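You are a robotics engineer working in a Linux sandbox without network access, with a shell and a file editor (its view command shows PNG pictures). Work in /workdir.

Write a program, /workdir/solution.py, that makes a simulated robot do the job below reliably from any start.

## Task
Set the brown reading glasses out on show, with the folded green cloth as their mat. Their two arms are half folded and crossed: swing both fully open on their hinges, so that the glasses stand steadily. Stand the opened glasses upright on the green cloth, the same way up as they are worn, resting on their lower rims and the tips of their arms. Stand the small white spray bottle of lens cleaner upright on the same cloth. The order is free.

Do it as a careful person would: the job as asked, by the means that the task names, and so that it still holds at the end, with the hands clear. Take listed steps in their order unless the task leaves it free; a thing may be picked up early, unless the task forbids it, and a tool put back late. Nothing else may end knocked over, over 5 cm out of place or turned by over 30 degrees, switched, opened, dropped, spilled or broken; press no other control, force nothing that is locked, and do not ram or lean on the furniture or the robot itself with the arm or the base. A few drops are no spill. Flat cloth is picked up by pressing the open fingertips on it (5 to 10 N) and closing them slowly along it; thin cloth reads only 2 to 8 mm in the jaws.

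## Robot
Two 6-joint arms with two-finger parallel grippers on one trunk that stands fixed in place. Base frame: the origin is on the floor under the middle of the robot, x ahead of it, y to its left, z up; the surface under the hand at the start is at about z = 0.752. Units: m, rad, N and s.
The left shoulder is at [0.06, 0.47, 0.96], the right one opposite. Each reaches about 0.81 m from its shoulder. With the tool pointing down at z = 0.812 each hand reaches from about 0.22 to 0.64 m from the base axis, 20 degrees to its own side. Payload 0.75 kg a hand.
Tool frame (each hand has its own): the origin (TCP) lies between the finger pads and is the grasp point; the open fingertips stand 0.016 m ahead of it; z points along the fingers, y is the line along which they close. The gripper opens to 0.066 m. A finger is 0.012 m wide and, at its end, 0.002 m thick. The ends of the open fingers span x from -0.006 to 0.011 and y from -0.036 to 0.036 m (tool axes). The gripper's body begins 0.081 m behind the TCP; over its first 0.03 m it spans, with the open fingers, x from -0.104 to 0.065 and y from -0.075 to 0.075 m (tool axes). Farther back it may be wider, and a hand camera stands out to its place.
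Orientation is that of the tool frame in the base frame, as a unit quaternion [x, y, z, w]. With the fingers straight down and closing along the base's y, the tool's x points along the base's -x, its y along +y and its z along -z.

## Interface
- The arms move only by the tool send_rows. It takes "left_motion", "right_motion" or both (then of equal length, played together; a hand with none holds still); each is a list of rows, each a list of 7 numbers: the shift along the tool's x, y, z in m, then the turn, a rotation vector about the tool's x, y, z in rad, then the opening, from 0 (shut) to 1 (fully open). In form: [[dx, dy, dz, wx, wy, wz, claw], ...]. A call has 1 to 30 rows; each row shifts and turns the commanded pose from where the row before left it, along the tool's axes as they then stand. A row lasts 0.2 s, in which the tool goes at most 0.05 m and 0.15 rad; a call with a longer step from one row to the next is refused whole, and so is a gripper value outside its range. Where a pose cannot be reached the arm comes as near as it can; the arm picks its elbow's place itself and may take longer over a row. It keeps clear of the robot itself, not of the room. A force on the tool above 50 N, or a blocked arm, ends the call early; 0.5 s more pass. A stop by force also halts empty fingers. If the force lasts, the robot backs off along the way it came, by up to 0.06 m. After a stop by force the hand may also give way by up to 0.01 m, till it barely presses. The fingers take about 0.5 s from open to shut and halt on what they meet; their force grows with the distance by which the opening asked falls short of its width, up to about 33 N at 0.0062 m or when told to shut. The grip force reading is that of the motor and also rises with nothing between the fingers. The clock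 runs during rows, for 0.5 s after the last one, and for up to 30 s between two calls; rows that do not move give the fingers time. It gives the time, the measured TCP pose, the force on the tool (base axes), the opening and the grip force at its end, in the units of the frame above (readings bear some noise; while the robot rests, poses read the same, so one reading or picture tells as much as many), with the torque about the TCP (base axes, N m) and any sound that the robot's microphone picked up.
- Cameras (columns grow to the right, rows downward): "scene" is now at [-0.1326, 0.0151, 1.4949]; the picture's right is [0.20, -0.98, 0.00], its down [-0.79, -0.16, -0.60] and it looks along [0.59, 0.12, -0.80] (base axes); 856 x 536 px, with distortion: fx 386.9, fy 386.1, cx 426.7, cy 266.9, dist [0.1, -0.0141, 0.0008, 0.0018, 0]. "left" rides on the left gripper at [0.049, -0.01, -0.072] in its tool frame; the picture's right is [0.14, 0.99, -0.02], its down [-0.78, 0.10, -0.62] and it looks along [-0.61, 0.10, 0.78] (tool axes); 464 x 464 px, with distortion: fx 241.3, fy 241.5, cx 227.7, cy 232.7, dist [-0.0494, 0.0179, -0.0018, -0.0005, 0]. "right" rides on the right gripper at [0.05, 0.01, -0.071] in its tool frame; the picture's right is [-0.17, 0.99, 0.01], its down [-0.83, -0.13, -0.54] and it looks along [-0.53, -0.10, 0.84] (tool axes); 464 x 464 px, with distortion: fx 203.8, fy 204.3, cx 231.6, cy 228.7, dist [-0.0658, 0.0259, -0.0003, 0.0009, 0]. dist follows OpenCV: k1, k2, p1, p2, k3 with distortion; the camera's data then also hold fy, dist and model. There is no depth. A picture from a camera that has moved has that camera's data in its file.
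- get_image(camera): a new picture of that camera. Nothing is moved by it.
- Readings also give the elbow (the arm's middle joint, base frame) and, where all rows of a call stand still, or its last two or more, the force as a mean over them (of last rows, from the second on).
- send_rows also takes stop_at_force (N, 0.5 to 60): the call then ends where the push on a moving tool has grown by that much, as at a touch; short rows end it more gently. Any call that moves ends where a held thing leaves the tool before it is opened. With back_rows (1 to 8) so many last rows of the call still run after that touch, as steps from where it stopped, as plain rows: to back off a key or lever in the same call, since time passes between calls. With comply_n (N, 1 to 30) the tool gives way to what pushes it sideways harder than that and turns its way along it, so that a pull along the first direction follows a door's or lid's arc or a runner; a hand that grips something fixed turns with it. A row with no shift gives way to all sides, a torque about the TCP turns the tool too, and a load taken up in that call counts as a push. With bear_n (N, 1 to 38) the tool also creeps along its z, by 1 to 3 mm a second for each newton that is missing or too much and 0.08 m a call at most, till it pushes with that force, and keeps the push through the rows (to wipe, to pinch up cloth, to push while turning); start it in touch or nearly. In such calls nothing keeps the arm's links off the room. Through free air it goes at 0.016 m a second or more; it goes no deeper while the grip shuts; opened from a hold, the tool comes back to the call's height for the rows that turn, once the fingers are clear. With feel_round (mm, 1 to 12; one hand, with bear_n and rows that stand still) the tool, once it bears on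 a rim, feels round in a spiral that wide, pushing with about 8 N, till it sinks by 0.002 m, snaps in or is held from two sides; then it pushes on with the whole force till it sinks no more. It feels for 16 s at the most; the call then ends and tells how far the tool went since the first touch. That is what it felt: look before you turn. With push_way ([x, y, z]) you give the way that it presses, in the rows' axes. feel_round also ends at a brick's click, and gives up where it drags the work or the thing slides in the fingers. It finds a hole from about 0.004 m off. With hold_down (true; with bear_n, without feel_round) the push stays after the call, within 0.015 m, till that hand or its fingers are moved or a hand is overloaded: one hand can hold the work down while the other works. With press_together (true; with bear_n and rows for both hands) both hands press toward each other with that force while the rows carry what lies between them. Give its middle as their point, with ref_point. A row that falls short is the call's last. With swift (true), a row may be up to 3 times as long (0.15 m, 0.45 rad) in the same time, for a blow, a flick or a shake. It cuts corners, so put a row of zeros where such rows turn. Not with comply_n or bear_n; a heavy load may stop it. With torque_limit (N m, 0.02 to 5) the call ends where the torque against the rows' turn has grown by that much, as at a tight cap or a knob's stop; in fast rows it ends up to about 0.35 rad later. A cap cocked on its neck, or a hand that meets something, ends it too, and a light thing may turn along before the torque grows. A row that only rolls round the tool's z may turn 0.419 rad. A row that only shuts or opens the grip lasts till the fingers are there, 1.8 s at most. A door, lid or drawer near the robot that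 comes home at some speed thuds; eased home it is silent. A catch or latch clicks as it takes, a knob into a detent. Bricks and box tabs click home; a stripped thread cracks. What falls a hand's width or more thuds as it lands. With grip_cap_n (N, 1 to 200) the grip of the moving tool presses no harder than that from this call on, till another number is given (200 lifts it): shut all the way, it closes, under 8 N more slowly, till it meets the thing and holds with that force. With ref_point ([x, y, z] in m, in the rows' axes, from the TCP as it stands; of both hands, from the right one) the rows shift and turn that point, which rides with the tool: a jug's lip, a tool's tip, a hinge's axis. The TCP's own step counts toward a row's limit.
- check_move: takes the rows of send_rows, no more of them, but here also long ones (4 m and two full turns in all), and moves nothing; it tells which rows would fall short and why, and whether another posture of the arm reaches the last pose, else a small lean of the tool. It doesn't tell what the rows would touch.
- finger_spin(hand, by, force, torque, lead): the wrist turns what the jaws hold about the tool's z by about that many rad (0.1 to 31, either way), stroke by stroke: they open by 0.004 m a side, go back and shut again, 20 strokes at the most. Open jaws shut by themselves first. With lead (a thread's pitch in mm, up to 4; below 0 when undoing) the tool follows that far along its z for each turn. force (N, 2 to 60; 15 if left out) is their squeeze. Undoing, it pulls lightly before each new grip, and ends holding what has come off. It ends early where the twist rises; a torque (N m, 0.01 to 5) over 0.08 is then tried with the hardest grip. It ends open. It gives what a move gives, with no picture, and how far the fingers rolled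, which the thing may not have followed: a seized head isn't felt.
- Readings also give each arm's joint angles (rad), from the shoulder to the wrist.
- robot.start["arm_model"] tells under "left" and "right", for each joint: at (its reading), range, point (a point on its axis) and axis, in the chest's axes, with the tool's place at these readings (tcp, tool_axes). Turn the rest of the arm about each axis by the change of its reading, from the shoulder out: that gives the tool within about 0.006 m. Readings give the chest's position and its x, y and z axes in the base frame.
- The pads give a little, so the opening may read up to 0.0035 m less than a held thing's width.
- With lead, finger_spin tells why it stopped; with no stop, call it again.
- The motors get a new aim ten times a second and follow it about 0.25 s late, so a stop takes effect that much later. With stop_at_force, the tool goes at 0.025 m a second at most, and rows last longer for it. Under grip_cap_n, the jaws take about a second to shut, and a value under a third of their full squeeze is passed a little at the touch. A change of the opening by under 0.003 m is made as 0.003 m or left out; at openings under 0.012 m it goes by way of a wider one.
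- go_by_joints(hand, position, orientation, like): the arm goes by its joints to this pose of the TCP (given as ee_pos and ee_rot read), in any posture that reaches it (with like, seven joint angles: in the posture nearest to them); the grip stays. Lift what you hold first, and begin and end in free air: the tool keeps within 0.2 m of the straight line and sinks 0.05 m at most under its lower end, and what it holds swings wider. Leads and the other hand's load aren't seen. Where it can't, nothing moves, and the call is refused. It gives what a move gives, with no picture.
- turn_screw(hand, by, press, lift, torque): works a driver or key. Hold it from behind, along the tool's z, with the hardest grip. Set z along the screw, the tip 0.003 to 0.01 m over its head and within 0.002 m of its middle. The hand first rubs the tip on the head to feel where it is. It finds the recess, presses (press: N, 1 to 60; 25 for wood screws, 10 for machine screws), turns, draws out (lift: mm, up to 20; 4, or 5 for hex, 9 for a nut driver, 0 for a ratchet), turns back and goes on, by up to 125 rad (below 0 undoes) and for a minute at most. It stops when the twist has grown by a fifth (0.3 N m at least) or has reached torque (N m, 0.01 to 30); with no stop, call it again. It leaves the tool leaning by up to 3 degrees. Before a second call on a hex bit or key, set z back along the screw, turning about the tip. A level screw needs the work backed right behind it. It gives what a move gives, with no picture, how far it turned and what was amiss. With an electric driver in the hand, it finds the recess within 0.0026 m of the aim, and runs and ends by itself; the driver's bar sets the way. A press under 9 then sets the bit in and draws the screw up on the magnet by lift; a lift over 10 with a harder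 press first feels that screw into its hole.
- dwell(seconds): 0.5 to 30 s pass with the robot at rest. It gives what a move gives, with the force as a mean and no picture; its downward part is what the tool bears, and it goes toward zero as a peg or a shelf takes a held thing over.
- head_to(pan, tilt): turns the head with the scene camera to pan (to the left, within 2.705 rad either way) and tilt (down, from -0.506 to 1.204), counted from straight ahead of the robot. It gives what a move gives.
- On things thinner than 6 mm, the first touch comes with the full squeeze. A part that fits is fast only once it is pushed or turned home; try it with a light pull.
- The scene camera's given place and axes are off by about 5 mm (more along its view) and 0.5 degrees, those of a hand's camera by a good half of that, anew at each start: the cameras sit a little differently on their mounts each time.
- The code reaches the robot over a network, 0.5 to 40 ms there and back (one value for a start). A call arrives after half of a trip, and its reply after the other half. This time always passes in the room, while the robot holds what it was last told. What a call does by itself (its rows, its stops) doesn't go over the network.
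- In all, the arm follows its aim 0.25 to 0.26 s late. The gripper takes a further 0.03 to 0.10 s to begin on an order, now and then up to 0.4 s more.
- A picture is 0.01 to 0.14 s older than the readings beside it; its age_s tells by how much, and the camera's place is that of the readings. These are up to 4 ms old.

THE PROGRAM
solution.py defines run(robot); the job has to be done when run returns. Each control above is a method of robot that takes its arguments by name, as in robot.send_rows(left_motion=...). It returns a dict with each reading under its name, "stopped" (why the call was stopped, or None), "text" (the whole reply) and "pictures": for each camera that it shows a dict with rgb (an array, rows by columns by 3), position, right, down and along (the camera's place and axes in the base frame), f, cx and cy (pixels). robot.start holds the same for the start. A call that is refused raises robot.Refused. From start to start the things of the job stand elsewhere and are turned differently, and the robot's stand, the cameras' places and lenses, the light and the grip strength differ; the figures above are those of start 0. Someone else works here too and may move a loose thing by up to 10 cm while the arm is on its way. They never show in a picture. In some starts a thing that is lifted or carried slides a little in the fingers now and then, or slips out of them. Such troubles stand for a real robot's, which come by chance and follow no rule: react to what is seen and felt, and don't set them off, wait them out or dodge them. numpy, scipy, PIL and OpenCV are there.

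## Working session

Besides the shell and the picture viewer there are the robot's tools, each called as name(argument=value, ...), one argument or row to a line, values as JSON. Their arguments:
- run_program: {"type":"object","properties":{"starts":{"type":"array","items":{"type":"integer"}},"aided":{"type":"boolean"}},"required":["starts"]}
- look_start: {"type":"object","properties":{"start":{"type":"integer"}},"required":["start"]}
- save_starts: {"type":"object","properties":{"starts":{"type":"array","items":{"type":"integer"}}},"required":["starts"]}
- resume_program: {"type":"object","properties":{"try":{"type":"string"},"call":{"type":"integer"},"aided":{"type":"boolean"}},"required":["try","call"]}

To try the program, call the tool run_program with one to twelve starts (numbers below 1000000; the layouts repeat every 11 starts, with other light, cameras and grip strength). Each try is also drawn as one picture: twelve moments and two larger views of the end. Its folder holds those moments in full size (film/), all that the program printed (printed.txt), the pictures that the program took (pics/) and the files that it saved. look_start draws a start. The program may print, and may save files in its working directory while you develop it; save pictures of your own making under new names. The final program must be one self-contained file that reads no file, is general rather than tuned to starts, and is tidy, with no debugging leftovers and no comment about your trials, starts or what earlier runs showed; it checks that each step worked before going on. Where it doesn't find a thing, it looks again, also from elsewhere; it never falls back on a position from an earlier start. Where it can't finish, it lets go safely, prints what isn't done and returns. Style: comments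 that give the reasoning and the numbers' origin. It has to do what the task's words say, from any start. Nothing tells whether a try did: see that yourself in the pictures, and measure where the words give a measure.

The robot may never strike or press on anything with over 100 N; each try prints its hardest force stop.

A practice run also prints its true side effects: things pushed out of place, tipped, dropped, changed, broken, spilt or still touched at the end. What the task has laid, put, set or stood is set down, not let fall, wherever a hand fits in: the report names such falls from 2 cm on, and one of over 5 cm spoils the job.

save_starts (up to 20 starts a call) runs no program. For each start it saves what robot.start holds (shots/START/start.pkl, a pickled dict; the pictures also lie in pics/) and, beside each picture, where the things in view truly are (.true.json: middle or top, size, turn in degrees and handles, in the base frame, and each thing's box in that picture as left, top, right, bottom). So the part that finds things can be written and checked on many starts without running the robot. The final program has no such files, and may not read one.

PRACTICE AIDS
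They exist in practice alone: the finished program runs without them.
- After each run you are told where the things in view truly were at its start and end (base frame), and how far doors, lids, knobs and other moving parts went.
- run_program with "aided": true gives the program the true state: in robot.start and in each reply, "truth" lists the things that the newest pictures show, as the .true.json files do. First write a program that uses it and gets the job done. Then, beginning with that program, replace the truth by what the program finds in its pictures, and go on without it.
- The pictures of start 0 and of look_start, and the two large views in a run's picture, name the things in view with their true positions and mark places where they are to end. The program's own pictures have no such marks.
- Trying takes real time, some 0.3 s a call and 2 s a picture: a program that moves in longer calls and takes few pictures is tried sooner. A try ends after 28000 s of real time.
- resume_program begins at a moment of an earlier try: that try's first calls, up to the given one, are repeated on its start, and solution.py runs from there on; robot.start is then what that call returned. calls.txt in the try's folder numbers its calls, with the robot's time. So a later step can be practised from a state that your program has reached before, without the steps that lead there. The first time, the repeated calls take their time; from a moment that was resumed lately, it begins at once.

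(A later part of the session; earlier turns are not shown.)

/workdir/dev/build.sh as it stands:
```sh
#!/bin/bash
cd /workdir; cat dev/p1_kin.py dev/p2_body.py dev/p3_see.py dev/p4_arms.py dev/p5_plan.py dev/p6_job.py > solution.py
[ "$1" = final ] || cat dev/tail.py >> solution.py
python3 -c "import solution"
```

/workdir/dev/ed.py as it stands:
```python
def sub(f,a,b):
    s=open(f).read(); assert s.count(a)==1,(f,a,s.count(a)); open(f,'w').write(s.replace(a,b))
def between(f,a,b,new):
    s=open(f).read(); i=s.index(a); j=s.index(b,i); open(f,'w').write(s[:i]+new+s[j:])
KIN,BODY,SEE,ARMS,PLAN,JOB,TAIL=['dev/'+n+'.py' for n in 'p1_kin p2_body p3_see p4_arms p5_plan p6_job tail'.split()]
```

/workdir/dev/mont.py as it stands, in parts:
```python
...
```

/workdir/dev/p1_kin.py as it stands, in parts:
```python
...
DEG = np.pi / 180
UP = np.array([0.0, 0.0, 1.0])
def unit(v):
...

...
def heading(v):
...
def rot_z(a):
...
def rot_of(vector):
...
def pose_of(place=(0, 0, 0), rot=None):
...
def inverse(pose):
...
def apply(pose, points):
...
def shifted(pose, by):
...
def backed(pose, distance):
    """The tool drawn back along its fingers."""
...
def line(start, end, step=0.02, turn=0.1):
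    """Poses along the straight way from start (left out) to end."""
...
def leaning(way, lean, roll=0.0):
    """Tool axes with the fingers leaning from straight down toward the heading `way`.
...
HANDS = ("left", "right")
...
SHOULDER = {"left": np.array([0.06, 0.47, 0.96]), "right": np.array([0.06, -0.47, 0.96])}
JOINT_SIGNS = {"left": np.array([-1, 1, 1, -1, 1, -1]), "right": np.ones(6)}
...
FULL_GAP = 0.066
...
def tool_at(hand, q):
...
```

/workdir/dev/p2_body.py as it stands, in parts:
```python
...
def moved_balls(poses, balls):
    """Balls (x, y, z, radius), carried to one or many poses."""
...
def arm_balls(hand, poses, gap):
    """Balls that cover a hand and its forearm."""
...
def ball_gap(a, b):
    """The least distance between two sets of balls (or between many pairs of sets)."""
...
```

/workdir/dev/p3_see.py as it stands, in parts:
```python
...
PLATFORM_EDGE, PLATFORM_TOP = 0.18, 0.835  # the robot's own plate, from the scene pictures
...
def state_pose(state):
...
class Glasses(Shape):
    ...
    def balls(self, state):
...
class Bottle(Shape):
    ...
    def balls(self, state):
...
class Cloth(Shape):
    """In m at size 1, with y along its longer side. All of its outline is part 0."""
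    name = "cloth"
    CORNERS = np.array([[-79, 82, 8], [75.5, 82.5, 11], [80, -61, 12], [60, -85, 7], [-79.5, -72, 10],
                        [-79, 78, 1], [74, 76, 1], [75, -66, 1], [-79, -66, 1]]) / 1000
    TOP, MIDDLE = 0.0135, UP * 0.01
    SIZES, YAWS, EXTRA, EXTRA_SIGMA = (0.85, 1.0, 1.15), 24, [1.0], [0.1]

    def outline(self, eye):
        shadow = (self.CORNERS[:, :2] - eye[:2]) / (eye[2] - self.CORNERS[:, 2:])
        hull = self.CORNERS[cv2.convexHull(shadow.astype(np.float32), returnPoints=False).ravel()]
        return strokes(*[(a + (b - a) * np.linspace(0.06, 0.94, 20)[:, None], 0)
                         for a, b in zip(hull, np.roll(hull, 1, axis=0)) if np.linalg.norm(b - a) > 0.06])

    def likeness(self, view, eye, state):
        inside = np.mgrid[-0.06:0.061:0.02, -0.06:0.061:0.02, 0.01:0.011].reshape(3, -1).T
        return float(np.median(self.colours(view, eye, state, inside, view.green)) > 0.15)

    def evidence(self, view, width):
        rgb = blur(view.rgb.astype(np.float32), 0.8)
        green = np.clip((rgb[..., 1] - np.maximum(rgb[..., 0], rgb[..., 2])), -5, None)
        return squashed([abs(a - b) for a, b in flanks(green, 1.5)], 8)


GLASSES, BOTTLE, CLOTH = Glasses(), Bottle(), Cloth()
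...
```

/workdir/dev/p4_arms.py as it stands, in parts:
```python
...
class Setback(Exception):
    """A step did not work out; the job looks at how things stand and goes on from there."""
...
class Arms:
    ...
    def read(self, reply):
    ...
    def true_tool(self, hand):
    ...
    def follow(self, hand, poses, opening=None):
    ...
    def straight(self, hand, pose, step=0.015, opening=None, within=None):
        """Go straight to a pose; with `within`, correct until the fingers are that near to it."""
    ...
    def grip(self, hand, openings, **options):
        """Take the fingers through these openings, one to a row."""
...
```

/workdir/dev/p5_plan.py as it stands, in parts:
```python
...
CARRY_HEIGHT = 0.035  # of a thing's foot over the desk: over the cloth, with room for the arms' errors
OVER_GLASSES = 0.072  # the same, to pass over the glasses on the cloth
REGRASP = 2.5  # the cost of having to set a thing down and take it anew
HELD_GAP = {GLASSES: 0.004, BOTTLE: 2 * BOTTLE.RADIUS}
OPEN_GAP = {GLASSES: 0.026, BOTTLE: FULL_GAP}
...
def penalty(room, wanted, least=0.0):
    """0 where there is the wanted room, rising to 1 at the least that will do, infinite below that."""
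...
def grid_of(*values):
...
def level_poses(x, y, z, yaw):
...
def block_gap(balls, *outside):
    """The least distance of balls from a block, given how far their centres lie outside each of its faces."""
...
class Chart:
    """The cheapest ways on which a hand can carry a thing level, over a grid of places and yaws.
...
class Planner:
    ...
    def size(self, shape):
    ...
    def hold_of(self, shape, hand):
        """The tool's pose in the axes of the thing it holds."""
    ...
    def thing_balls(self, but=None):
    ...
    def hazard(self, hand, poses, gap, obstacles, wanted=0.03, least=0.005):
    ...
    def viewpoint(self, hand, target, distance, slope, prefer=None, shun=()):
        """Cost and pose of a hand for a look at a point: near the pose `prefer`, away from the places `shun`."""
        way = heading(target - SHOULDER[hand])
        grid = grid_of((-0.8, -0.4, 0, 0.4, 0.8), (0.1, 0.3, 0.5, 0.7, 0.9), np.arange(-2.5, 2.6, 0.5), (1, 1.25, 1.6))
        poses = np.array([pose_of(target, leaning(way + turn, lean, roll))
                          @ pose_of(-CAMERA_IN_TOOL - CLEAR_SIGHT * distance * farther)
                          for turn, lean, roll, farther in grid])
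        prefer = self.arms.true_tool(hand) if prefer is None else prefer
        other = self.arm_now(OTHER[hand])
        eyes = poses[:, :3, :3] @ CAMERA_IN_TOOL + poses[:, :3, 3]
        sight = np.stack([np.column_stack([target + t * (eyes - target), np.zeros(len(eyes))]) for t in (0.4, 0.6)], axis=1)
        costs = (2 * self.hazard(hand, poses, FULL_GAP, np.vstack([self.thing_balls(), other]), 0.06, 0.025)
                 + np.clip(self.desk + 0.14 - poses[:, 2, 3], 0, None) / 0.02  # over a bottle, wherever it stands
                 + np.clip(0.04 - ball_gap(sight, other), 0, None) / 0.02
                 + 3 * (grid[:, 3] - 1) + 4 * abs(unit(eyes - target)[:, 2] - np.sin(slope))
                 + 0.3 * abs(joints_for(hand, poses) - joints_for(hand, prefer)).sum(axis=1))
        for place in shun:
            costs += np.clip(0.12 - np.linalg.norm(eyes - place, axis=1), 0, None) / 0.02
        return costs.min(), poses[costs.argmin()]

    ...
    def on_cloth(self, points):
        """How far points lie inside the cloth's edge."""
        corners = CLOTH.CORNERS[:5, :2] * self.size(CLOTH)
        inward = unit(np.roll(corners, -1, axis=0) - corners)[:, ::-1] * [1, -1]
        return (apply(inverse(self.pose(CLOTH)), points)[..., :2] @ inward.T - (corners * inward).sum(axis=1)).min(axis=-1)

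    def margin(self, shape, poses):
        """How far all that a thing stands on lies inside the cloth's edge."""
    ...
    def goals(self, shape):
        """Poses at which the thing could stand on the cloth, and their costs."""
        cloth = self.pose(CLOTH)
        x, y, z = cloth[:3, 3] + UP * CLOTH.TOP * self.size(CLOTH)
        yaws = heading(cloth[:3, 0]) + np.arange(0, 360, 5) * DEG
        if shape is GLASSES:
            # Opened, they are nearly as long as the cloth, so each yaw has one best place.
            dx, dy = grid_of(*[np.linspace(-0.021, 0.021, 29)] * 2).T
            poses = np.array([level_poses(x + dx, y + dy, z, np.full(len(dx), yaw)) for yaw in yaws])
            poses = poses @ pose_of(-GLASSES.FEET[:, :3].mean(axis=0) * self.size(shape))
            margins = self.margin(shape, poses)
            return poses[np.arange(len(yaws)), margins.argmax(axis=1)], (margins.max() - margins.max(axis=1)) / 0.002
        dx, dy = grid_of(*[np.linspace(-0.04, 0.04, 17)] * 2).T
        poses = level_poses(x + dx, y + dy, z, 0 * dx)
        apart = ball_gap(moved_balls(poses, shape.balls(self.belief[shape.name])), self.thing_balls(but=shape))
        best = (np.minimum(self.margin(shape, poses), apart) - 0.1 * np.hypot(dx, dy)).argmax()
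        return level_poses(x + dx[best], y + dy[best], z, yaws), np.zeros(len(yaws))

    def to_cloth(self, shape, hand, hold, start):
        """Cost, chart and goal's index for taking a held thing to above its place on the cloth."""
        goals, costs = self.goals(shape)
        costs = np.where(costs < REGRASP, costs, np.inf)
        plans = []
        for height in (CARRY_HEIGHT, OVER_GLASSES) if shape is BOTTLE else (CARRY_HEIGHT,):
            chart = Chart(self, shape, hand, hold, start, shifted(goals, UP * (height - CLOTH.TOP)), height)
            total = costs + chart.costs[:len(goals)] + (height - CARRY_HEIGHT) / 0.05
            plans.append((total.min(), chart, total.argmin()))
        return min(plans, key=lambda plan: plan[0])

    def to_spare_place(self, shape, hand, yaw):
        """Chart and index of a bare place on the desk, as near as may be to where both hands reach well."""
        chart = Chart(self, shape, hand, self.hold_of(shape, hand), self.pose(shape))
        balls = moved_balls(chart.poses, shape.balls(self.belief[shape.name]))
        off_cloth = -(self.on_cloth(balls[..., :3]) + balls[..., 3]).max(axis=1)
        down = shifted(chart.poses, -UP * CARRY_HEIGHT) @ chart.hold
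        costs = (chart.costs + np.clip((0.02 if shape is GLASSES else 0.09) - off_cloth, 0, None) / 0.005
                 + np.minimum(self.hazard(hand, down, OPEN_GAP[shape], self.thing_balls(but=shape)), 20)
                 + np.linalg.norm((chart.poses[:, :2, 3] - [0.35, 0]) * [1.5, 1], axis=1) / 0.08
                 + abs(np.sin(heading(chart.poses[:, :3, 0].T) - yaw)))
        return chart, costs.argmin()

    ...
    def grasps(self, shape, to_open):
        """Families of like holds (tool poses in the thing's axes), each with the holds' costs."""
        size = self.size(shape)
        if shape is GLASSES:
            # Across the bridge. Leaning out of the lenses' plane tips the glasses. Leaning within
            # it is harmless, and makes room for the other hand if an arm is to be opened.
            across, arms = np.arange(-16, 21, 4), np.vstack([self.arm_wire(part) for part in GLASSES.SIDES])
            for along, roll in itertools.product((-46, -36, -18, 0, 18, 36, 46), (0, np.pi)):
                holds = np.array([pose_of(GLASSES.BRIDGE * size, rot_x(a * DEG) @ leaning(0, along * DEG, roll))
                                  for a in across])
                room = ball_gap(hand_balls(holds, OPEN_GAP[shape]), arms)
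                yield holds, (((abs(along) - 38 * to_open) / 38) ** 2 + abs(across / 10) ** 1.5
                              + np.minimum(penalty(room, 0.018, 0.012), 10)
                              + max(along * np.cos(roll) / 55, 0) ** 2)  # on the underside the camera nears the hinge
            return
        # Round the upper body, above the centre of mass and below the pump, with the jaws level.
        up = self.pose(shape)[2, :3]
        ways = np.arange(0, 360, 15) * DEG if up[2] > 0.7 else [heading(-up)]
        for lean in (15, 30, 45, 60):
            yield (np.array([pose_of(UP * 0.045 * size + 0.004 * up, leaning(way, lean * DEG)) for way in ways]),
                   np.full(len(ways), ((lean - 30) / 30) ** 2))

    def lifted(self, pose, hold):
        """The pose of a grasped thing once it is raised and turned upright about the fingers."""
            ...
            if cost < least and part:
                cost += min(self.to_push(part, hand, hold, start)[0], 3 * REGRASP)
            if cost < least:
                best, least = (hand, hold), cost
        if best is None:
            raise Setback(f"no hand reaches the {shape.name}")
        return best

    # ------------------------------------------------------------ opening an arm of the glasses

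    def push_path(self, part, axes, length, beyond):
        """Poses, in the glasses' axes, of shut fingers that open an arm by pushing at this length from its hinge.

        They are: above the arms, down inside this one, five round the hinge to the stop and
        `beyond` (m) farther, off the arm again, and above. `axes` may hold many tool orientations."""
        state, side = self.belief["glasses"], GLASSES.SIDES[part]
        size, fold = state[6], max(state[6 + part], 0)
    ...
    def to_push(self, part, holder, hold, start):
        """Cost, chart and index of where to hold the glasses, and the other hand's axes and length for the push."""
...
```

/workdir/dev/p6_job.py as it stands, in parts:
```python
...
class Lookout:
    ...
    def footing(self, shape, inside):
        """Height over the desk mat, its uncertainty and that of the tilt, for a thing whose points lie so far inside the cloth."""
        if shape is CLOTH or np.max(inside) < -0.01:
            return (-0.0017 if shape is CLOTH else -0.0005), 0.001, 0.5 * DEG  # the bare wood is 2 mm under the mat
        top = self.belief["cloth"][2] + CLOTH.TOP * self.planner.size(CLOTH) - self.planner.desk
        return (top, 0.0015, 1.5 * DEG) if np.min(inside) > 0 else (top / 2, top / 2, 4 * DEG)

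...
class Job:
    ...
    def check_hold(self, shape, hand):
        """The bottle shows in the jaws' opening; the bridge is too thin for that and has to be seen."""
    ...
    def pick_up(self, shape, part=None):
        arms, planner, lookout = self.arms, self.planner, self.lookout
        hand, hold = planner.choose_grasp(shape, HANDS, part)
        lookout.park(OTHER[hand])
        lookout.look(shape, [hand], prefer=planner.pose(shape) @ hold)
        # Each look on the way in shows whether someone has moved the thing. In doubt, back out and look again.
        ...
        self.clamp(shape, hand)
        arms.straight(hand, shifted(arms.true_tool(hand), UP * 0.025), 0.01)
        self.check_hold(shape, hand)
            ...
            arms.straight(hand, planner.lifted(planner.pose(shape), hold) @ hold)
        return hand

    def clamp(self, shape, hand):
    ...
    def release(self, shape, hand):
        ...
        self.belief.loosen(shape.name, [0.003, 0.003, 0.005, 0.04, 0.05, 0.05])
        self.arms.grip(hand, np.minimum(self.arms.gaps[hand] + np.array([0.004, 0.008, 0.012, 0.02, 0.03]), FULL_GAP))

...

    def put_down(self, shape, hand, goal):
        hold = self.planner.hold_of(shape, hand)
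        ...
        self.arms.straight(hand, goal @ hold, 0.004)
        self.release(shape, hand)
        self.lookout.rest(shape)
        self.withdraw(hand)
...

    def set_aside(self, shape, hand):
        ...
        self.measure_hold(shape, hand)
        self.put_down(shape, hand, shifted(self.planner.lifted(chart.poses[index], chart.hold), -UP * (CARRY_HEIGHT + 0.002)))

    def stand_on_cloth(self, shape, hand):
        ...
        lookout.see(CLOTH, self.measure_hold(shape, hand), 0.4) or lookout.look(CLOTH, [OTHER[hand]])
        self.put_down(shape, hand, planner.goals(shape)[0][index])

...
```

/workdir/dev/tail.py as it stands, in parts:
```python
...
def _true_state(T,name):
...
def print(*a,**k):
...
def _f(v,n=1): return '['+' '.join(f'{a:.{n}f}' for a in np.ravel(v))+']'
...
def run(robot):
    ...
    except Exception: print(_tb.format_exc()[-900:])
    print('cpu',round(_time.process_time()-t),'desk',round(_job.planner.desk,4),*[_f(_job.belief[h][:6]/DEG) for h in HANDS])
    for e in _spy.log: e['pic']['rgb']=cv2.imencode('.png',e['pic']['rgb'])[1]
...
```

```bash
cd /workdir && cat > dev/t13.py <<'E'
exec(open('dev/off.py').read())
import re
for d,ns in (('runs/016_start9',(163,165,166,168)),('runs/016_start0',(148,150,151,153,164)),('runs/014_start9',(85,))):
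    for l in open(d+'/moves.txt'):
        if int(l.split()[0]) in ns:
            h=l.split()[2]; a=[eval(x) for x in re.findall(r'\[.*?\]',l)]; q=np.delete(a[1],2)*JOINT_SIGNS[h]; b=arm_balls(h,tool_at(h,q),.03)
            g=np.array([block_gap(x[None],x[None,0]-PLATFORM_EDGE,x[None,2]-PLATFORM_TOP) for x in b]); i=np.argsort(g)[:3]
            print(d,l.split()[0],i,g[i]*1e3,b[i[0]]*1e3,a[2])
E
python3 dev/t13.py
```

```text
runs/016_start9 163 [ 4 10  2] [ 4.9  5.7 18.3] [201.7 181.8 857.   26. ] [0.5, -4.1, 6.0]
runs/016_start9 165 [ 4 10  2] [ 4.9  5.7 18.3] [201.7 181.8 857.   26. ] [0.8, -3.7, 5.7]
runs/016_start9 166 [ 4 10  2] [ 4.9  5.7 18.3] [201.7 181.8 857.   26. ] [0.4, -3.9, 5.2]
runs/016_start9 168 [ 4 10  2] [ 4.9  5.7 18.3] [201.7 181.8 857.   26. ] [2.0, -3.3, 6.6]
runs/016_start0 148 [10  4  8] [-5.1 23.4 29.1] [175.7 132.6 847.9  18. ] [0.5, 0.7, 5.0]
runs/016_start0 150 [10  4  8] [-5.1 23.4 29.1] [175.7 132.6 847.9  18. ] [0.2, 1.8, 5.3]
runs/016_start0 151 [10  4  8] [-5.1 23.4 29.1] [175.7 132.6 847.9  18. ] [0.1, 2.9, 4.6]
runs/016_start0 153 [10  4  8] [-5.1 23.4 29.1] [175.7 132.6 847.9  18. ] [1.1, 1.6, 4.4]
runs/016_start0 164 [10  4  6] [-6.9 19.3 22.2] [174.9 106.6 846.1  18. ] [1.5, -4.5, 5.3]
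runs/014_start9 85 [7 9 5] [ 1.3 22.3 27.5] [185.2 204.6 860.8  25. ] [1.3, -4.2, 8.7]
```

```bash
cd /workdir && cat > /tmp/e.py <<'E'
exec(open('dev/ed.py').read())
sub(PLAN,"REGRASP = 2.5 ","""# The cloth's loose layers give way under one side of the bottle and tip it. Pressed in with some 10 N,
# they pack into a firm bed, a little under the cloth's top. Both depths are of the hand's command.
PRESS_DEPTH, BED_DEPTH = 0.0145, 0.0025
REGRASP = 2.5 """)
between(PLAN,"        x, y, z = cloth[:3, 3] + UP * CLOTH.TOP","    def to_spare_place",'''        x, y, z = cloth[:3, 3] + UP * CLOTH.TOP * self.size(CLOTH)
        yaws = heading(cloth[:3, 0]) + np.arange(0, 360, 5) * DEG
        if shape is GLASSES:
            # Opened, they are nearly as long as the cloth, so each yaw has one best place.
            dx, dy = grid_of(*[np.linspace(-0.021, 0.021, 29)] * 2).T
            poses = np.array([level_poses(x + dx, y + dy, z, np.full(len(dx), yaw)) for yaw in yaws])
            poses = poses @ pose_of(-GLASSES.FEET[:, :3].mean(axis=0) * self.size(shape))
            margins = self.margin(shape, poses)
            return poses[np.arange(len(yaws)), margins.argmax(axis=1)], (margins.max() - margins.max(axis=1)) / 0.002
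        dx, dy, yaws = grid_of(*[np.linspace(-0.03, 0.03, 5)] * 2, yaws[::3]).T
        poses = level_poses(x + dx, y + dy, z, yaws)
        apart = ball_gap(moved_balls(poses, shape.balls(self.belief[shape.name])), self.thing_balls(but=shape))
        return poses, penalty(np.minimum(self.margin(shape, poses), apart), 0.05, 0.012)

    def landing(self, shape, hand, tools):
        """What speaks against setting a thing down with the hand at these poses, and backing out."""
        obstacles = self.thing_balls(but=shape)
        return np.maximum(self.hazard(hand, tools, OPEN_GAP[shape], obstacles, least=0.008),
                          np.minimum(self.hazard(hand, backed(tools, 0.06), OPEN_GAP[shape], obstacles), 2))

    def to_cloth(self, shape, hand, hold, start):
        """Cost, chart and goal's index for taking a held thing to above its place on the cloth."""
        goals, costs = self.goals(shape)
        costs = (np.where(costs < REGRASP, costs, np.inf)
                 + self.landing(shape, hand, shifted(goals, -UP * PRESS_DEPTH * (shape is BOTTLE)) @ hold))
        plans = []
        for height in (CARRY_HEIGHT, OVER_GLASSES) if shape is BOTTLE else (CARRY_HEIGHT,):
            chart = Chart(self, shape, hand, hold, start, shifted(goals, UP * (height - CLOTH.TOP)), height)
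            total = costs + chart.costs[:len(goals)] + (height - CARRY_HEIGHT) / 0.05
            plans.append((total.min(), chart, total.argmin()))
        return min(plans, key=lambda plan: plan[0])

''')
sub(PLAN,"np.minimum(self.hazard(hand, down, OPEN_GAP[shape], self.thing_balls(but=shape)), 20)","np.minimum(self.landing(shape, hand, down), 20)")
between(PLAN,"        up = self.pose(shape)[2, :3]","    # ------------------------------------------------------------ opening an arm",'''        # A bottle that lies can only be taken from its upper side.
        up = self.pose(shape)[2, :3]
        ways, rolls = (np.arange(0, 360, 15) * DEG, [0]) if up[2] > 0.7 else ([heading(-up)], [0, np.pi])
        for lean, roll in itertools.product((15, 30, 45, 60), rolls):
            yield (np.array([pose_of(UP * 0.045 * size + 0.004 * up, leaning(way, lean * DEG, roll)) for way in ways]),
                   np.full(len(ways), ((lean - 30) / 30) ** 2))

    def levelled(self, pose, hold, height):
        """The pose of a grasped thing once it is turned upright about the fingers, at this height."""
        tool, axis = pose @ hold, pose[:3, 2]
        turn = rot_of(unit(np.cross(axis, UP)) * np.arccos(np.clip(axis[2], -1, 1)))
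        pose = pose_of(tool[:3, 3], turn @ tool[:3, :3]) @ inverse(hold)
        return shifted(pose, UP * (self.desk + height - pose[2, 3]))

    def lift(self, shape, hand, hold):
        """Cost and tool poses of raising a thing upright; one that lies may have to be swung round for that."""
        pose, obstacles = self.pose(shape), self.thing_balls(but=shape)
        if pose[2, 2] > 0.7:
            ways = [[shifted(pose @ hold, UP * 0.012), self.levelled(pose, hold, CARRY_HEIGHT) @ hold]]
        else:
            raised, upright = shifted(pose @ hold, UP * 0.08), self.levelled(pose, hold, OVER_GLASSES)
            inward = unit(SHOULDER[hand] - pose[:3, 3]) * [1, 1, 0]
            ways = [line(pose @ hold, raised)
                    + line(raised, shifted(upright, inward * pull) @ pose_of(rot=rot_z(turn * DEG)) @ hold)
                    for pull, turn in grid_of((0, 0.06, 0.12, 0.18), range(-150, 151, 30))]
        return min(((self.hazard(hand, way, HELD_GAP[shape], obstacles, least=0).max() + 0.01 * len(way), way)
                    for way in ways), key=lambda choice: choice[0])

    def choose_grasp(self, shape, part=None):
        """The hand and hold that serve best for all that follows; `part` is an arm to be opened first."""
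        pose, obstacles = self.pose(shape), self.thing_balls(but=shape)
        choices = []
        for hand in HANDS:
            for holds, costs in self.grasps(shape, part is not None):
                costs = costs + np.max([self.hazard(hand, poses, OPEN_GAP[shape], obstacles) for poses in (
                    pose @ holds, backed(pose @ holds, 0.07), shifted(pose @ holds, UP * CARRY_HEIGHT))], axis=0)
                choices.append((costs.min(), hand, holds[costs.argmin()]))
        best, least = None, np.inf
        for cost, hand, hold in sorted(choices, key=lambda choice: choice[0])[:10]:
            if cost < least:
                strain, way = self.lift(shape, hand, hold)
                cost, start = cost + min(strain, 10) / 2, way[-1] @ inverse(hold)
            if cost < least:
                cost += min(self.to_cloth(shape, hand, hold, start)[0], REGRASP / 2 if part else REGRASP)
            if cost < least and part:
                cost += min(self.to_push(part, hand, hold, start)[0], 3 * REGRASP)
            if cost < least:
                best, least = (hand, hold), cost
        if best is None:
            raise Setback(f"no hand reaches the {shape.name}")
        return best

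''')
sub(PLAN,'''        costs = (2 * self.hazard(hand, poses, FULL_GAP, np.vstack([self.thing_balls(), other]), 0.06, 0.025)
''','''        hazard = self.hazard(hand, poses, FULL_GAP, np.vstack([self.thing_balls(), other]), 0.06, 0.025)
        costs = (np.where(hazard < 4, 2 * hazard, np.inf)
''')
sub(JOB,"planner.choose_grasp(shape, HANDS, part)","planner.choose_grasp(shape, part)")
between(JOB,"        arms.straight(hand, shifted(arms.true_tool(hand), UP * 0.025), 0.01)","        return hand\n",'''        arms.follow(hand, planner.lift(shape, hand, planner.hold_of(shape, hand))[1])
        self.check_hold(shape, hand)
''')
sub(JOB,'''        self.arms.grip(hand, np.minimum(self.arms.gaps[hand] + np.array(''','''        self.arms.grip(hand, [self.arms.opening[hand]] * 4, grip_cap_n=1.5)  # let it settle while the pads guide it
        self.arms.grip(hand, np.minimum(self.arms.gaps[hand] + np.array(''')
between(JOB,"    def put_down(","        self.release(shape, hand)\n        self.lookout.rest",'''    def put_down(self, shape, hand, goal, bed_in=False):
        arms, tool = self.arms, goal @ self.planner.hold_of(shape, hand)
        above = shifted(tool, UP * max((arms.true_tool(hand) - tool)[2, 3], 0.015))
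        arms.straight(hand, above)
        arms.straight(hand, shifted(tool, UP * 0.013), 0.008, within=0.0015)
        if bed_in:
            pressed, tool = shifted(tool, -UP * PRESS_DEPTH), shifted(tool, -UP * BED_DEPTH)
            arms.follow(hand, line(arms.true_tool(hand), pressed, 0.004) + [pressed] * 6 + line(pressed, tool, 0.003))
        arms.straight(hand, tool, 0.004, within=0.0015 if bed_in else None)
        if (arms.true_tool(hand) - tool)[2, 3] > 0.008:
            raise Setback(f"the {shape.name} could not be lowered")
''')
sub(JOB,"shifted(self.planner.lifted(chart.poses[index], chart.hold), -UP * (CARRY_HEIGHT + 0.002))","self.planner.levelled(chart.poses[index], chart.hold, -0.002)")
sub(JOB,"self.put_down(shape, hand, planner.goals(shape)[0][index])","self.put_down(shape, hand, planner.goals(shape)[0][index], bed_in=shape is BOTTLE)")
sub(JOB,"(top, 0.0015, 1.5 * DEG) if","(top, 0.002, 3 * DEG) if")
sub(JOB,"(top / 2, top / 2, 4 * DEG)","(top / 2, top / 2, 5 * DEG)")
# the top layer is what things stand on
sub(SEE,"    TOP, MIDDLE = 0.0135, UP * 0.01\n","    TOP_LAYER = np.array([[-78, 80], [75, 81], [78, -62], [-78, -69]]) / 1000  # the lower layers stick out\n    TOP, MIDDLE = 0.0135, UP * 0.01\n")
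sub(PLAN,"CLOTH.CORNERS[:5, :2] * self.size(CLOTH)","CLOTH.TOP_LAYER * self.size(CLOTH)")
sub(PLAN,'''"""How far points lie inside the cloth's edge."""''','''"""How far points lie inside the edge of the cloth's top layer."""''')
sub(PLAN,"(0.02 if shape is GLASSES else 0.09)","(0.03 if shape is GLASSES else 0.09)")
sub(JOB,"np.max(inside) < -0.01","np.max(inside) < -0.02")
sub(TAIL,"    print('cpu',","""    try:
        _spy.get_image(camera='scene'); T=_spy.truth; g,c,b=[_true_state(T,n) for n in ('glasses','cloth','bottle')]
        if np.cos(c[3]-_job.belief['cloth'][3])<0: c[3]+=np.pi
        _job.belief.x[_job.belief.at['cloth']]=c
        print('TRUE feet',_f(_job.planner.on_cloth(apply(state_pose(g),GLASSES.FEET[:,:3]*g[6]))*1e3,0),'z',round((g[2]-c[2])*1e3),'tilt',_f(g[4:6]/DEG,0),'fold',_f(g[7:]/DEG),'bottle tilt',round(b[5]/DEG),'in',round(_job.planner.on_cloth(b[:3])*1e3))
    except Exception: pass
    print('cpu',""")
E
python3 /tmp/e.py && dev/build.sh
```

```text
(no output)
```

run_program(
  starts=[1,2,5,7,8,10],
  aided=true,
)

```text
start 1: the program ran to its end; ended at 277 s after 136 calls; force stops 0; side effects: none; picture: runs/017_start1/film.png
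truly, at the start (base frame, m): reading glasses left temple middle [0.476, -0.118, 0.814], turned to 33.6 degrees (shut 84.0, open 0.0); reading glasses right temple middle [0.483, -0.151, 0.814], turned to 40.9 degrees (shut 88.0, open 0.0); reading glasses middle [0.554, -0.14, 0.816], turned 89.0 degrees; folded cleaning cloth middle [0.39, 0.196, 0.801]; spray bottle middle [0.594, 0.129, 0.836], turned -115.0 degrees; spray cap middle [0.594, 0.129, 0.895], turned -115.0 degrees; spray pump middle [0.594, 0.129, 0.844], turned -115.0 degrees; cleaner lid middle [0.609, -0.429, 0.889], turned to -0.0 degrees (shut 0.0, open 98.0); cleaner start button middle [0.546, -0.494, 0.879], slid to -0.0 (shut 0.0, open 0.002)
truly, at the end (base frame, m): reading glasses left temple middle [0.424, 0.123, 0.831], turned to 0.0 degrees (shut 84.0, open 0.0); reading glasses right temple middle [0.409, 0.261, 0.832], turned to 0.0 degrees (shut 88.0, open 0.0); reading glasses middle [0.322, 0.182, 0.832], turned -84.0 degrees; folded cleaning cloth middle [0.39, 0.196, 0.8]; spray bottle middle [0.391, 0.18, 0.847], turned 90.0 degrees; spray button middle [0.392, 0.181, 0.909], slid to -0.0 (shut 0.0, open 0.004); spray cap middle [0.392, 0.18, 0.906], turned 90.0 degrees; spray pump middle [0.392, 0.18, 0.855], turned 90.0 degrees; cleaner start button middle [0.546, -0.494, 0.879], slid to -0.0 (shut 0.0, open 0.002); cleaner lid middle [0.609, -0.429, 0.889], turned to -0.0 degrees (shut 0.0, open 98.0); ultrasonic cleaner middle [0.598, -0.43, 0.835], turned -89.0 degrees
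truly, parts that move: reading glasses left temple turns from 84 (shut) to 0 (open) degrees: 33.6 at the start, -0 to 33.6 on the way, 0 at the end; reading glasses right temple turns from 88 (shut) to 0 (open) degrees: 40.9 at the start, -0 to 40.9 on the way, 0 at the end; cleaner lid turns from 0 (shut) to 98 (open) degrees: -0 at the start, -0 to -0 on the way, -0 at the end; cleaner start button slides from 0 (shut) to 2 (open) mm: -0 at the start, -0 to -0 on the way, -0 at the end; blue glasses case lid turns from 0 (shut) to 100 (open) degrees: 100 at the start, 100 to 100 on the way, 100 at the end; thumb stick turns from 0 (shut) to 20 (open) degrees: 0 at the start, 0 to 0 on the way, 0 at the end; grey sunglasses right temple turns from 88 (shut) to 0 (open) degrees: 88.4 at the start, 88.4 to 88.4 on the way, 88.4 at the end; grey sunglasses left temple turns from 84 (shut) to 0 (open) degrees: 83.5 at the start, 83.5 to 83.5 on the way, 83.5 at the end
Done.
TRUE feet [7 8 4 5] z 19 tilt [0 0] fold [0.0 0.0] bottle tilt 1 in 69
cpu 31 desk 0.7887 [-1.2 0.6 -0.2 1.5 -0.1 -0.3] [1.2 0.5 0.2 -4.1 1.3 3.2]

start 2: the program ran to its end; ended at 220 s after 101 calls; force stops 0; side effects: none; picture: runs/017_start2/film.png
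truly, at the start (base frame, m): reading glasses left temple middle [0.473, -0.133, 0.704], turned to 34.8 degrees (shut 84.0, open 0.0); reading glasses right temple middle [0.502, -0.129, 0.705], turned to 40.7 degrees (shut 88.0, open 0.0); reading glasses middle [0.494, -0.064, 0.705], turned 177.0 degrees; folded cleaning cloth middle [0.292, 0.019, 0.691]; spray bottle middle [0.53, 0.073, 0.722], turned -113.0 degrees; spray cap middle [0.53, 0.073, 0.774], turned -113.0 degrees; spray pump middle [0.53, 0.073, 0.729], turned -113.0 degrees; cleaner lid middle [0.498, -0.426, 0.768], turned to -0.0 degrees (shut 0.0, open 98.0); cleaner start button middle [0.438, -0.478, 0.76], slid to -0.0 (shut 0.0, open 0.001); ultrasonic cleaner middle [0.488, -0.425, 0.722], turned -93.0 degrees; keyboard middle [0.66, -0.498, 0.949], turned -91.0 degrees; lens brush middle [0.491, -0.211, 0.689], turned 16.0 degrees; monitor power button middle [0.761, -0.342, 1.029], slid to -0.0 (shut 0.0, open 0.001); upper controller button middle [0.662, -0.243, 0.728], slid to -0.0 (shut 0.0, open 0.001); grey sunglasses middle [0.64, 0.146, 0.699], turned -102.0 degrees; lower controller button middle [0.659, -0.228, 0.727], slid to -0.0 (shut 0.0, open 0.001)
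truly, at the end (base frame, m): reading glasses left temple middle [0.365, 0.012, 0.716], turned to -0.0 degrees (shut 84.0, open 0.0); reading glasses right temple middle [0.248, 0.06, 0.714], turned to 0.1 degrees (shut 88.0, open 0.0); reading glasses middle [0.274, -0.042, 0.716], turned -23.0 degrees; folded cleaning cloth middle [0.293, 0.018, 0.69]; spray bottle middle [0.309, 0.033, 0.732], turned 154.0 degrees; cleaner start button middle [0.438, -0.478, 0.76], slid to -0.0 (shut 0.0, open 0.001); keyboard middle [0.66, -0.498, 0.949], turned -91.0 degrees; cleaner lid middle [0.498, -0.426, 0.768], turned to -0.0 degrees (shut 0.0, open 98.0); refill cap middle [0.437, -0.639, 0.779], turned -49.0 degrees; ultrasonic cleaner middle [0.488, -0.425, 0.722], turned -93.0 degrees
truly, parts that move: reading glasses left temple turns from 84 (shut) to 0 (open) degrees: 34.8 at the start, -0 to 34.8 on the way, -0 at the end; reading glasses right temple turns from 88 (shut) to 0 (open) degrees: 40.7 at the start, -0 to 41.3 on the way, 0.1 at the end; cleaner lid turns from 0 (shut) to 98 (open) degrees: -0 at the start, -0 to -0 on the way, -0 at the end; cleaner start button slides from 0 (shut) to 1 (open) mm: -0 at the start, -0 to -0 on the way, -0 at the end; monitor power button slides from 0 (shut) to 1 (open) mm: -0 at the start, -0 to -0 on the way, -0 at the end; upper controller button slides from 0 (shut) to 1 (open) mm: -0 at the start, -0 to -0 on the way, -0 at the end; lower controller button slides from 0 (shut) to 1 (open) mm: -0 at the start, -0 to -0 on the way, -0 at the end; thumb stick turns from 0 (shut) to 20 (open) degrees: 0 at the start, 0 to 0 on the way, 0 at the end
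Done.
TRUE feet [4 3 0 5] z 13 tilt [-1 -0] fold [-0.0 0.1] bottle tilt 2 in 52
cpu 28 desk 0.687 [-0.7 0.3 -0.6 2.2 0.2 5.1] [0.0 -0.0 -0.5 -0.1 1.1 -0.8]

start 5: the program ran to its end; ended at 249 s after 123 calls; force stops 0; side effects: none; picture: runs/017_start5/film.png
truly, at the start (base frame, m): reading glasses left temple middle [0.5, 0.02, 0.777], turned to 34.8 degrees (shut 84.0, open 0.0); reading glasses right temple middle [0.507, -0.009, 0.777], turned to 40.8 degrees (shut 88.0, open 0.0); reading glasses middle [0.572, 0.006, 0.778], turned 94.0 degrees; folded cleaning cloth middle [0.348, 0.244, 0.764]; spray bottle middle [0.594, 0.134, 0.797], turned -110.0 degrees; spray cap middle [0.594, 0.134, 0.854], turned -110.0 degrees; spray pump middle [0.594, 0.134, 0.805], turned -110.0 degrees; lens brush middle [0.604, -0.222, 0.762], turned -12.0 degrees; cleaner lid middle [0.555, -0.38, 0.847], turned to -0.0 degrees (shut 0.0, open 98.0); grey sunglasses middle [0.722, 0.235, 0.772], turned -103.0 degrees; blue glasses case middle [0.716, 0.237, 0.766], turned -102.0 degrees; cleaner start button middle [0.489, -0.435, 0.838], slid to -0.0 (shut 0.0, open 0.002); ultrasonic cleaner middle [0.544, -0.379, 0.797], turned -94.0 degrees; blue glasses case lid middle [0.767, 0.226, 0.803], turned to 100.0 degrees (shut 0.0, open 100.0)
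truly, at the end (base frame, m): reading glasses left temple middle [0.425, 0.247, 0.791], turned to 0.0 degrees (shut 84.0, open 0.0); reading glasses right temple middle [0.298, 0.275, 0.793], turned to -0.0 degrees (shut 88.0, open 0.0); reading glasses middle [0.343, 0.176, 0.792], turned -12.0 degrees; folded cleaning cloth middle [0.348, 0.244, 0.763]; spray bottle middle [0.363, 0.258, 0.808], turned -115.0 degrees; spray button middle [0.364, 0.259, 0.867], slid to -0.0 (shut 0.0, open 0.004); spray cap middle [0.364, 0.259, 0.865], turned -115.0 degrees; spray pump middle [0.363, 0.258, 0.816], turned -115.0 degrees; cleaner start button middle [0.489, -0.435, 0.838], slid to -0.0 (shut 0.0, open 0.002); cleaner lid middle [0.555, -0.38, 0.847], turned to -0.0 degrees (shut 0.0, open 98.0); refill cap middle [0.507, -0.589, 0.85], turned -58.0 degrees; ultrasonic cleaner middle [0.544, -0.379, 0.797], turned -94.0 degrees; refill bottle middle [0.507, -0.589, 0.805], turned -58.0 degrees; keyboard middle [0.728, -0.462, 1.044], turned -92.0 degrees
truly, parts that move: reading glasses left temple turns from 84 (shut) to 0 (open) degrees: 34.8 at the start, -0 to 34.8 on the way, 0 at the end; reading glasses right temple turns from 88 (shut) to 0 (open) degrees: 40.8 at the start, -0 to 40.8 on the way, -0 at the end; cleaner lid turns from 0 (shut) to 98 (open) degrees: -0 at the start, -0 to -0 on the way, -0 at the end; cleaner start button slides from 0 (shut) to 2 (open) mm: -0 at the start, -0 to -0 on the way, -0 at the end; blue glasses case lid turns from 0 (shut) to 100 (open) degrees: 100 at the start, 100 to 100 on the way, 100 at the end; thumb stick turns from 0 (shut) to 20 (open) degrees: 0 at the start, 0 to 0 on the way, 0 at the end; spray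 button slides from 0 (shut) to 4 (open) mm: -0 at the start, -0 to -0 on the way, -0 at the end; grey sunglasses right temple turns from 88 (shut) to 0 (open) degrees: 88.5 at the start, 88.5 to 88.5 on the way, 88.5 at the end
Done.
TRUE feet [4 6 7 8] z 17 tilt [1 1] fold [0.0 -0.0] bottle tilt 2 in 61
cpu 26 desk 0.7556 [0.1 0.2 -0.3 0.4 1.3 -3.0] [-1.0 -0.0 0.3 3.9 -1.2 3.7]

start 7: the program ran to its end; ended at 288 s after 147 calls; force stops 0; side effects: none; picture: runs/017_start7/film.png
truly, at the start (base frame, m): reading glasses left temple middle [0.588, 0.023, 0.767], turned to 35.4 degrees (shut 84.0, open 0.0); reading glasses right temple middle [0.562, 0.016, 0.767], turned to 41.4 degrees (shut 88.0, open 0.0); reading glasses middle [0.577, -0.046, 0.768], turned 5.0 degrees; folded cleaning cloth middle [0.363, 0.185, 0.755]; spray bottle middle [0.58, 0.12, 0.788], turned -119.0 degrees; spray cap middle [0.58, 0.12, 0.845], turned -119.0 degrees; spray pump middle [0.58, 0.12, 0.796], turned -119.0 degrees; grey sunglasses middle [0.683, 0.212, 0.763], turned -101.0 degrees; blue glasses case middle [0.677, 0.214, 0.757], turned -100.0 degrees; blue glasses case lid middle [0.729, 0.205, 0.794], turned to 100.0 degrees (shut 0.0, open 100.0); black sunglasses middle [0.772, 0.389, 0.768], turned -87.0 degrees; black glasses case middle [0.764, 0.391, 0.762], turned -85.0 degrees; silver sunglasses middle [0.669, 0.547, 0.764], turned -86.0 degrees
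truly, at the end (base frame, m): reading glasses left temple middle [0.313, 0.226, 0.782], turned to -0.0 degrees (shut 84.0, open 0.0); reading glasses right temple middle [0.378, 0.124, 0.781], turned to 1.4 degrees (shut 88.0, open 0.0); reading glasses middle [0.416, 0.218, 0.783], turned 122.0 degrees; folded cleaning cloth middle [0.364, 0.183, 0.754]; spray bottle middle [0.365, 0.182, 0.799], turned -25.0 degrees; cleaner start button middle [0.475, -0.466, 0.829], slid to -0.0 (shut 0.0, open 0.002); spray button middle [0.365, 0.181, 0.858], slid to -0.0 (shut 0.0, open 0.004); spray cap middle [0.365, 0.181, 0.855], turned -25.0 degrees; cleaner lid middle [0.538, -0.408, 0.838], turned to -0.0 degrees (shut 0.0, open 98.0); spray pump middle [0.365, 0.182, 0.807], turned -25.0 degrees; refill cap middle [0.482, -0.606, 0.844], turned -77.0 degrees; ultrasonic cleaner middle [0.527, -0.408, 0.788], turned -92.0 degrees; keyboard middle [0.715, -0.485, 1.035], turned -90.0 degrees; refill bottle middle [0.482, -0.606, 0.798], turned -77.0 degrees
truly, parts that move: reading glasses left temple turns from 84 (shut) to 0 (open) degrees: 35.4 at the start, -0 to 35.4 on the way, -0 at the end; reading glasses right temple turns from 88 (shut) to 0 (open) degrees: 41.4 at the start, -0 to 41.4 on the way, 1.4 at the end; blue glasses case lid turns from 0 (shut) to 100 (open) degrees: 100 at the start, 100 to 100 on the way, 100 at the end; cleaner start button slides from 0 (shut) to 2 (open) mm: -0 at the start, -0 to -0 on the way, -0 at the end; cleaner lid turns from 0 (shut) to 98 (open) degrees: -0 at the start, -0 to -0 on the way, -0 at the end; thumb stick turns from 0 (shut) to 20 (open) degrees: 0 at the start, 0 to 0 on the way, 0 at the end; spray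 button slides from 0 (shut) to 4 (open) mm: -0 at the start, -0 to -0 on the way, -0 at the end; black glasses case lid turns from 0 (shut) to 90 (open) degrees: 90 at the start, 90 to 90 on the way, 90 at the end
@69 Setback: the glasses could not be lowered
Done.
TRUE feet [9 10 9 9] z 18 tilt [0 -0] fold [-0.0 1.4] bottle tilt 1 in 64
cpu 32 desk 0.7466 [-0.3 0.3 -0.5 3.2 0.2 -2.4] [0.2 -0.8 0.9 2.7 -4.1 0.3]

start 8: the program ran to its end; ended at 419 s after 230 calls; force stops 0; side effects: none; picture: runs/017_start8/film.png
truly, at the start (base frame, m): reading glasses left temple middle [0.685, -0.25, 0.823], turned to 34.9 degrees (shut 84.0, open 0.0); reading glasses right temple middle [0.708, -0.234, 0.823], turned to 41.0 degrees (shut 88.0, open 0.0); reading glasses middle [0.672, -0.18, 0.823], turned -155.0 degrees; folded cleaning cloth middle [0.41, -0.047, 0.81]; spray bottle middle [0.644, -0.068, 0.846], turned -122.0 degrees; spray cap middle [0.644, -0.068, 0.905], turned -122.0 degrees; spray pump middle [0.644, -0.068, 0.854], turned -122.0 degrees
truly, at the end (base frame, m): reading glasses left temple middle [0.462, -0.103, 0.837], turned to -0.0 degrees (shut 84.0, open 0.0); reading glasses right temple middle [0.41, 0.012, 0.837], turned to 0.1 degrees (shut 88.0, open 0.0); reading glasses middle [0.358, -0.081, 0.835], turned -66.0 degrees; folded cleaning cloth middle [0.413, -0.046, 0.809]; spray bottle middle [0.427, -0.051, 0.857], turned -25.0 degrees; spray button middle [0.429, -0.05, 0.919], slid to -0.0 (shut 0.0, open 0.004); spray cap middle [0.429, -0.05, 0.916], turned -25.0 degrees; spray pump middle [0.427, -0.051, 0.865], turned -25.0 degrees; cleaner lid middle [0.664, -0.615, 0.899], turned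 to -0.0 degrees (shut 0.0, open 98.0); cleaner start button middle [0.603, -0.683, 0.889], slid to -0.0 (shut 0.0, open 0.002)
truly, parts that move: reading glasses left temple turns from 84 (shut) to 0 (open) degrees: 34.9 at the start, -0 to 34.9 on the way, -0 at the end; reading glasses right temple turns from 88 (shut) to 0 (open) degrees: 41 at the start, -0 to 41.1 on the way, 0.1 at the end; cleaner lid turns from 0 (shut) to 98 (open) degrees: -0 at the start, -0 to -0 on the way, -0 at the end; blue glasses case lid turns from 0 (shut) to 100 (open) degrees: 100 at the start, 100 to 100 on the way, 100 at the end; thumb stick turns from 0 (shut) to 20 (open) degrees: 0 at the start, 0 to 0 on the way, 0 at the end; lower controller button slides from 0 (shut) to 2 (open) mm: -0 at the start, -0 to -0 on the way, -0 at the end; upper controller button slides from 0 (shut) to 2 (open) mm: -0 at the start, -0 to -0 on the way, -0 at the end; spray button slides from 0 (shut) to 4 (open) mm: -0 at the start, -0 to -0 on the way, -0 at the end
Done.
TRUE feet [11 15 11 11] z 16 tilt [0 2] fold [-0.0 0.1] bottle tilt 2 in 71
cpu 49 desk 0.7967 [-1.4 0.8 -0.5 2.9 -0.9 -2.5] [-1.2 0.5 -0.3 3.2 1.0 0.6]

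start 10: the program ran to its end; ended at 228 s after 108 calls; force stops 0; side effects: none; picture: runs/017_start10/film.png
truly, at the start (base frame, m): reading glasses left temple middle [0.691, -0.321, 0.826], turned to 41.6 degrees (shut 84.0, open 0.0); reading glasses right temple middle [0.693, -0.29, 0.826], turned to 35.6 degrees (shut 88.0, open 0.0); reading glasses middle [0.617, -0.319, 0.827], turned -82.0 degrees; folded cleaning cloth middle [0.404, -0.058, 0.811]; spray bottle middle [0.681, -0.195, 0.847], turned -91.0 degrees; spray cap middle [0.681, -0.195, 0.907], turned -91.0 degrees; spray pump middle [0.681, -0.195, 0.855], turned -91.0 degrees
truly, at the end (base frame, m): reading glasses left temple middle [0.445, -0.108, 0.842], turned to 0.1 degrees (shut 84.0, open 0.0); reading glasses right temple middle [0.397, 0.027, 0.839], turned to -0.0 degrees (shut 88.0, open 0.0); reading glasses middle [0.329, -0.073, 0.84], turned -70.0 degrees; folded cleaning cloth middle [0.404, -0.058, 0.81]; spray bottle middle [0.408, -0.06, 0.857], turned 40.0 degrees; spray button middle [0.41, -0.061, 0.921], slid to -0.0 (shut 0.0, open 0.004); spray cap middle [0.41, -0.061, 0.918], turned 40.0 degrees; spray pump middle [0.408, -0.06, 0.866], turned 40.0 degrees
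truly, parts that move: reading glasses left temple turns from 84 (shut) to 0 (open) degrees: 41.6 at the start, -0 to 41.6 on the way, 0.1 at the end; reading glasses right temple turns from 88 (shut) to 0 (open) degrees: 35.6 at the start, -0 to 35.6 on the way, -0 at the end; blue glasses case lid turns from 0 (shut) to 100 (open) degrees: 100 at the start, 100 to 100 on the way, 100 at the end; spray button slides from 0 (shut) to 4 (open) mm: -0 at the start, -0 to -0 on the way, -0 at the end; grey sunglasses right temple turns from 88 (shut) to 0 (open) degrees: 88.4 at the start, 88.4 to 88.4 on the way, 88.4 at the end; grey sunglasses left temple turns from 84 (shut) to 0 (open) degrees: 83.5 at the start, 83.5 to 83.5 on the way, 83.5 at the end; lower controller button slides from 0 (shut) to 2 (open) mm: -0 at the start, -0 to -0 on the way, -0 at the end; thumb stick turns from 0 (shut) to 20 (open) degrees: 0 at the start, 0 to 0 on the way, 0 at the end
Done.
TRUE feet [4 3 6 5] z 17 tilt [-1 1] fold [0.1 -0.0] bottle tilt 2 in 67
cpu 31 desk 0.8033 [0.0 0.3 -0.1 -0.7 -0.4 3.8] [0.7 0.5 -0.9 -0.2 0.0 1.9]
```

```bash
cd /workdir && ls runs | tail -20 && wc -l dev/p*.py dev/tail.py solution.py && cat dev/build.sh
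```

```text
012_start4
012_start9
013_start0
013_start4
013_start9
014_start0
014_start4
014_start9
015_start0
015_start4
015_start9
016_start0
016_start4
016_start9
017_start1
017_start10
017_start2
017_start5
017_start7
017_start8
   149 dev/p1_kin.py
    44 dev/p2_body.py
   604 dev/p3_see.py
    92 dev/p4_arms.py
   381 dev/p5_plan.py
   429 dev/p6_job.py
    86 dev/tail.py
  1785 solution.py
  3570 total
#!/bin/bash
cd /workdir; cat dev/p1_kin.py dev/p2_body.py dev/p3_see.py dev/p4_arms.py dev/p5_plan.py dev/p6_job.py > solution.py
[ "$1" = final ] || cat dev/tail.py >> solution.py
python3 -c "import solution"
```

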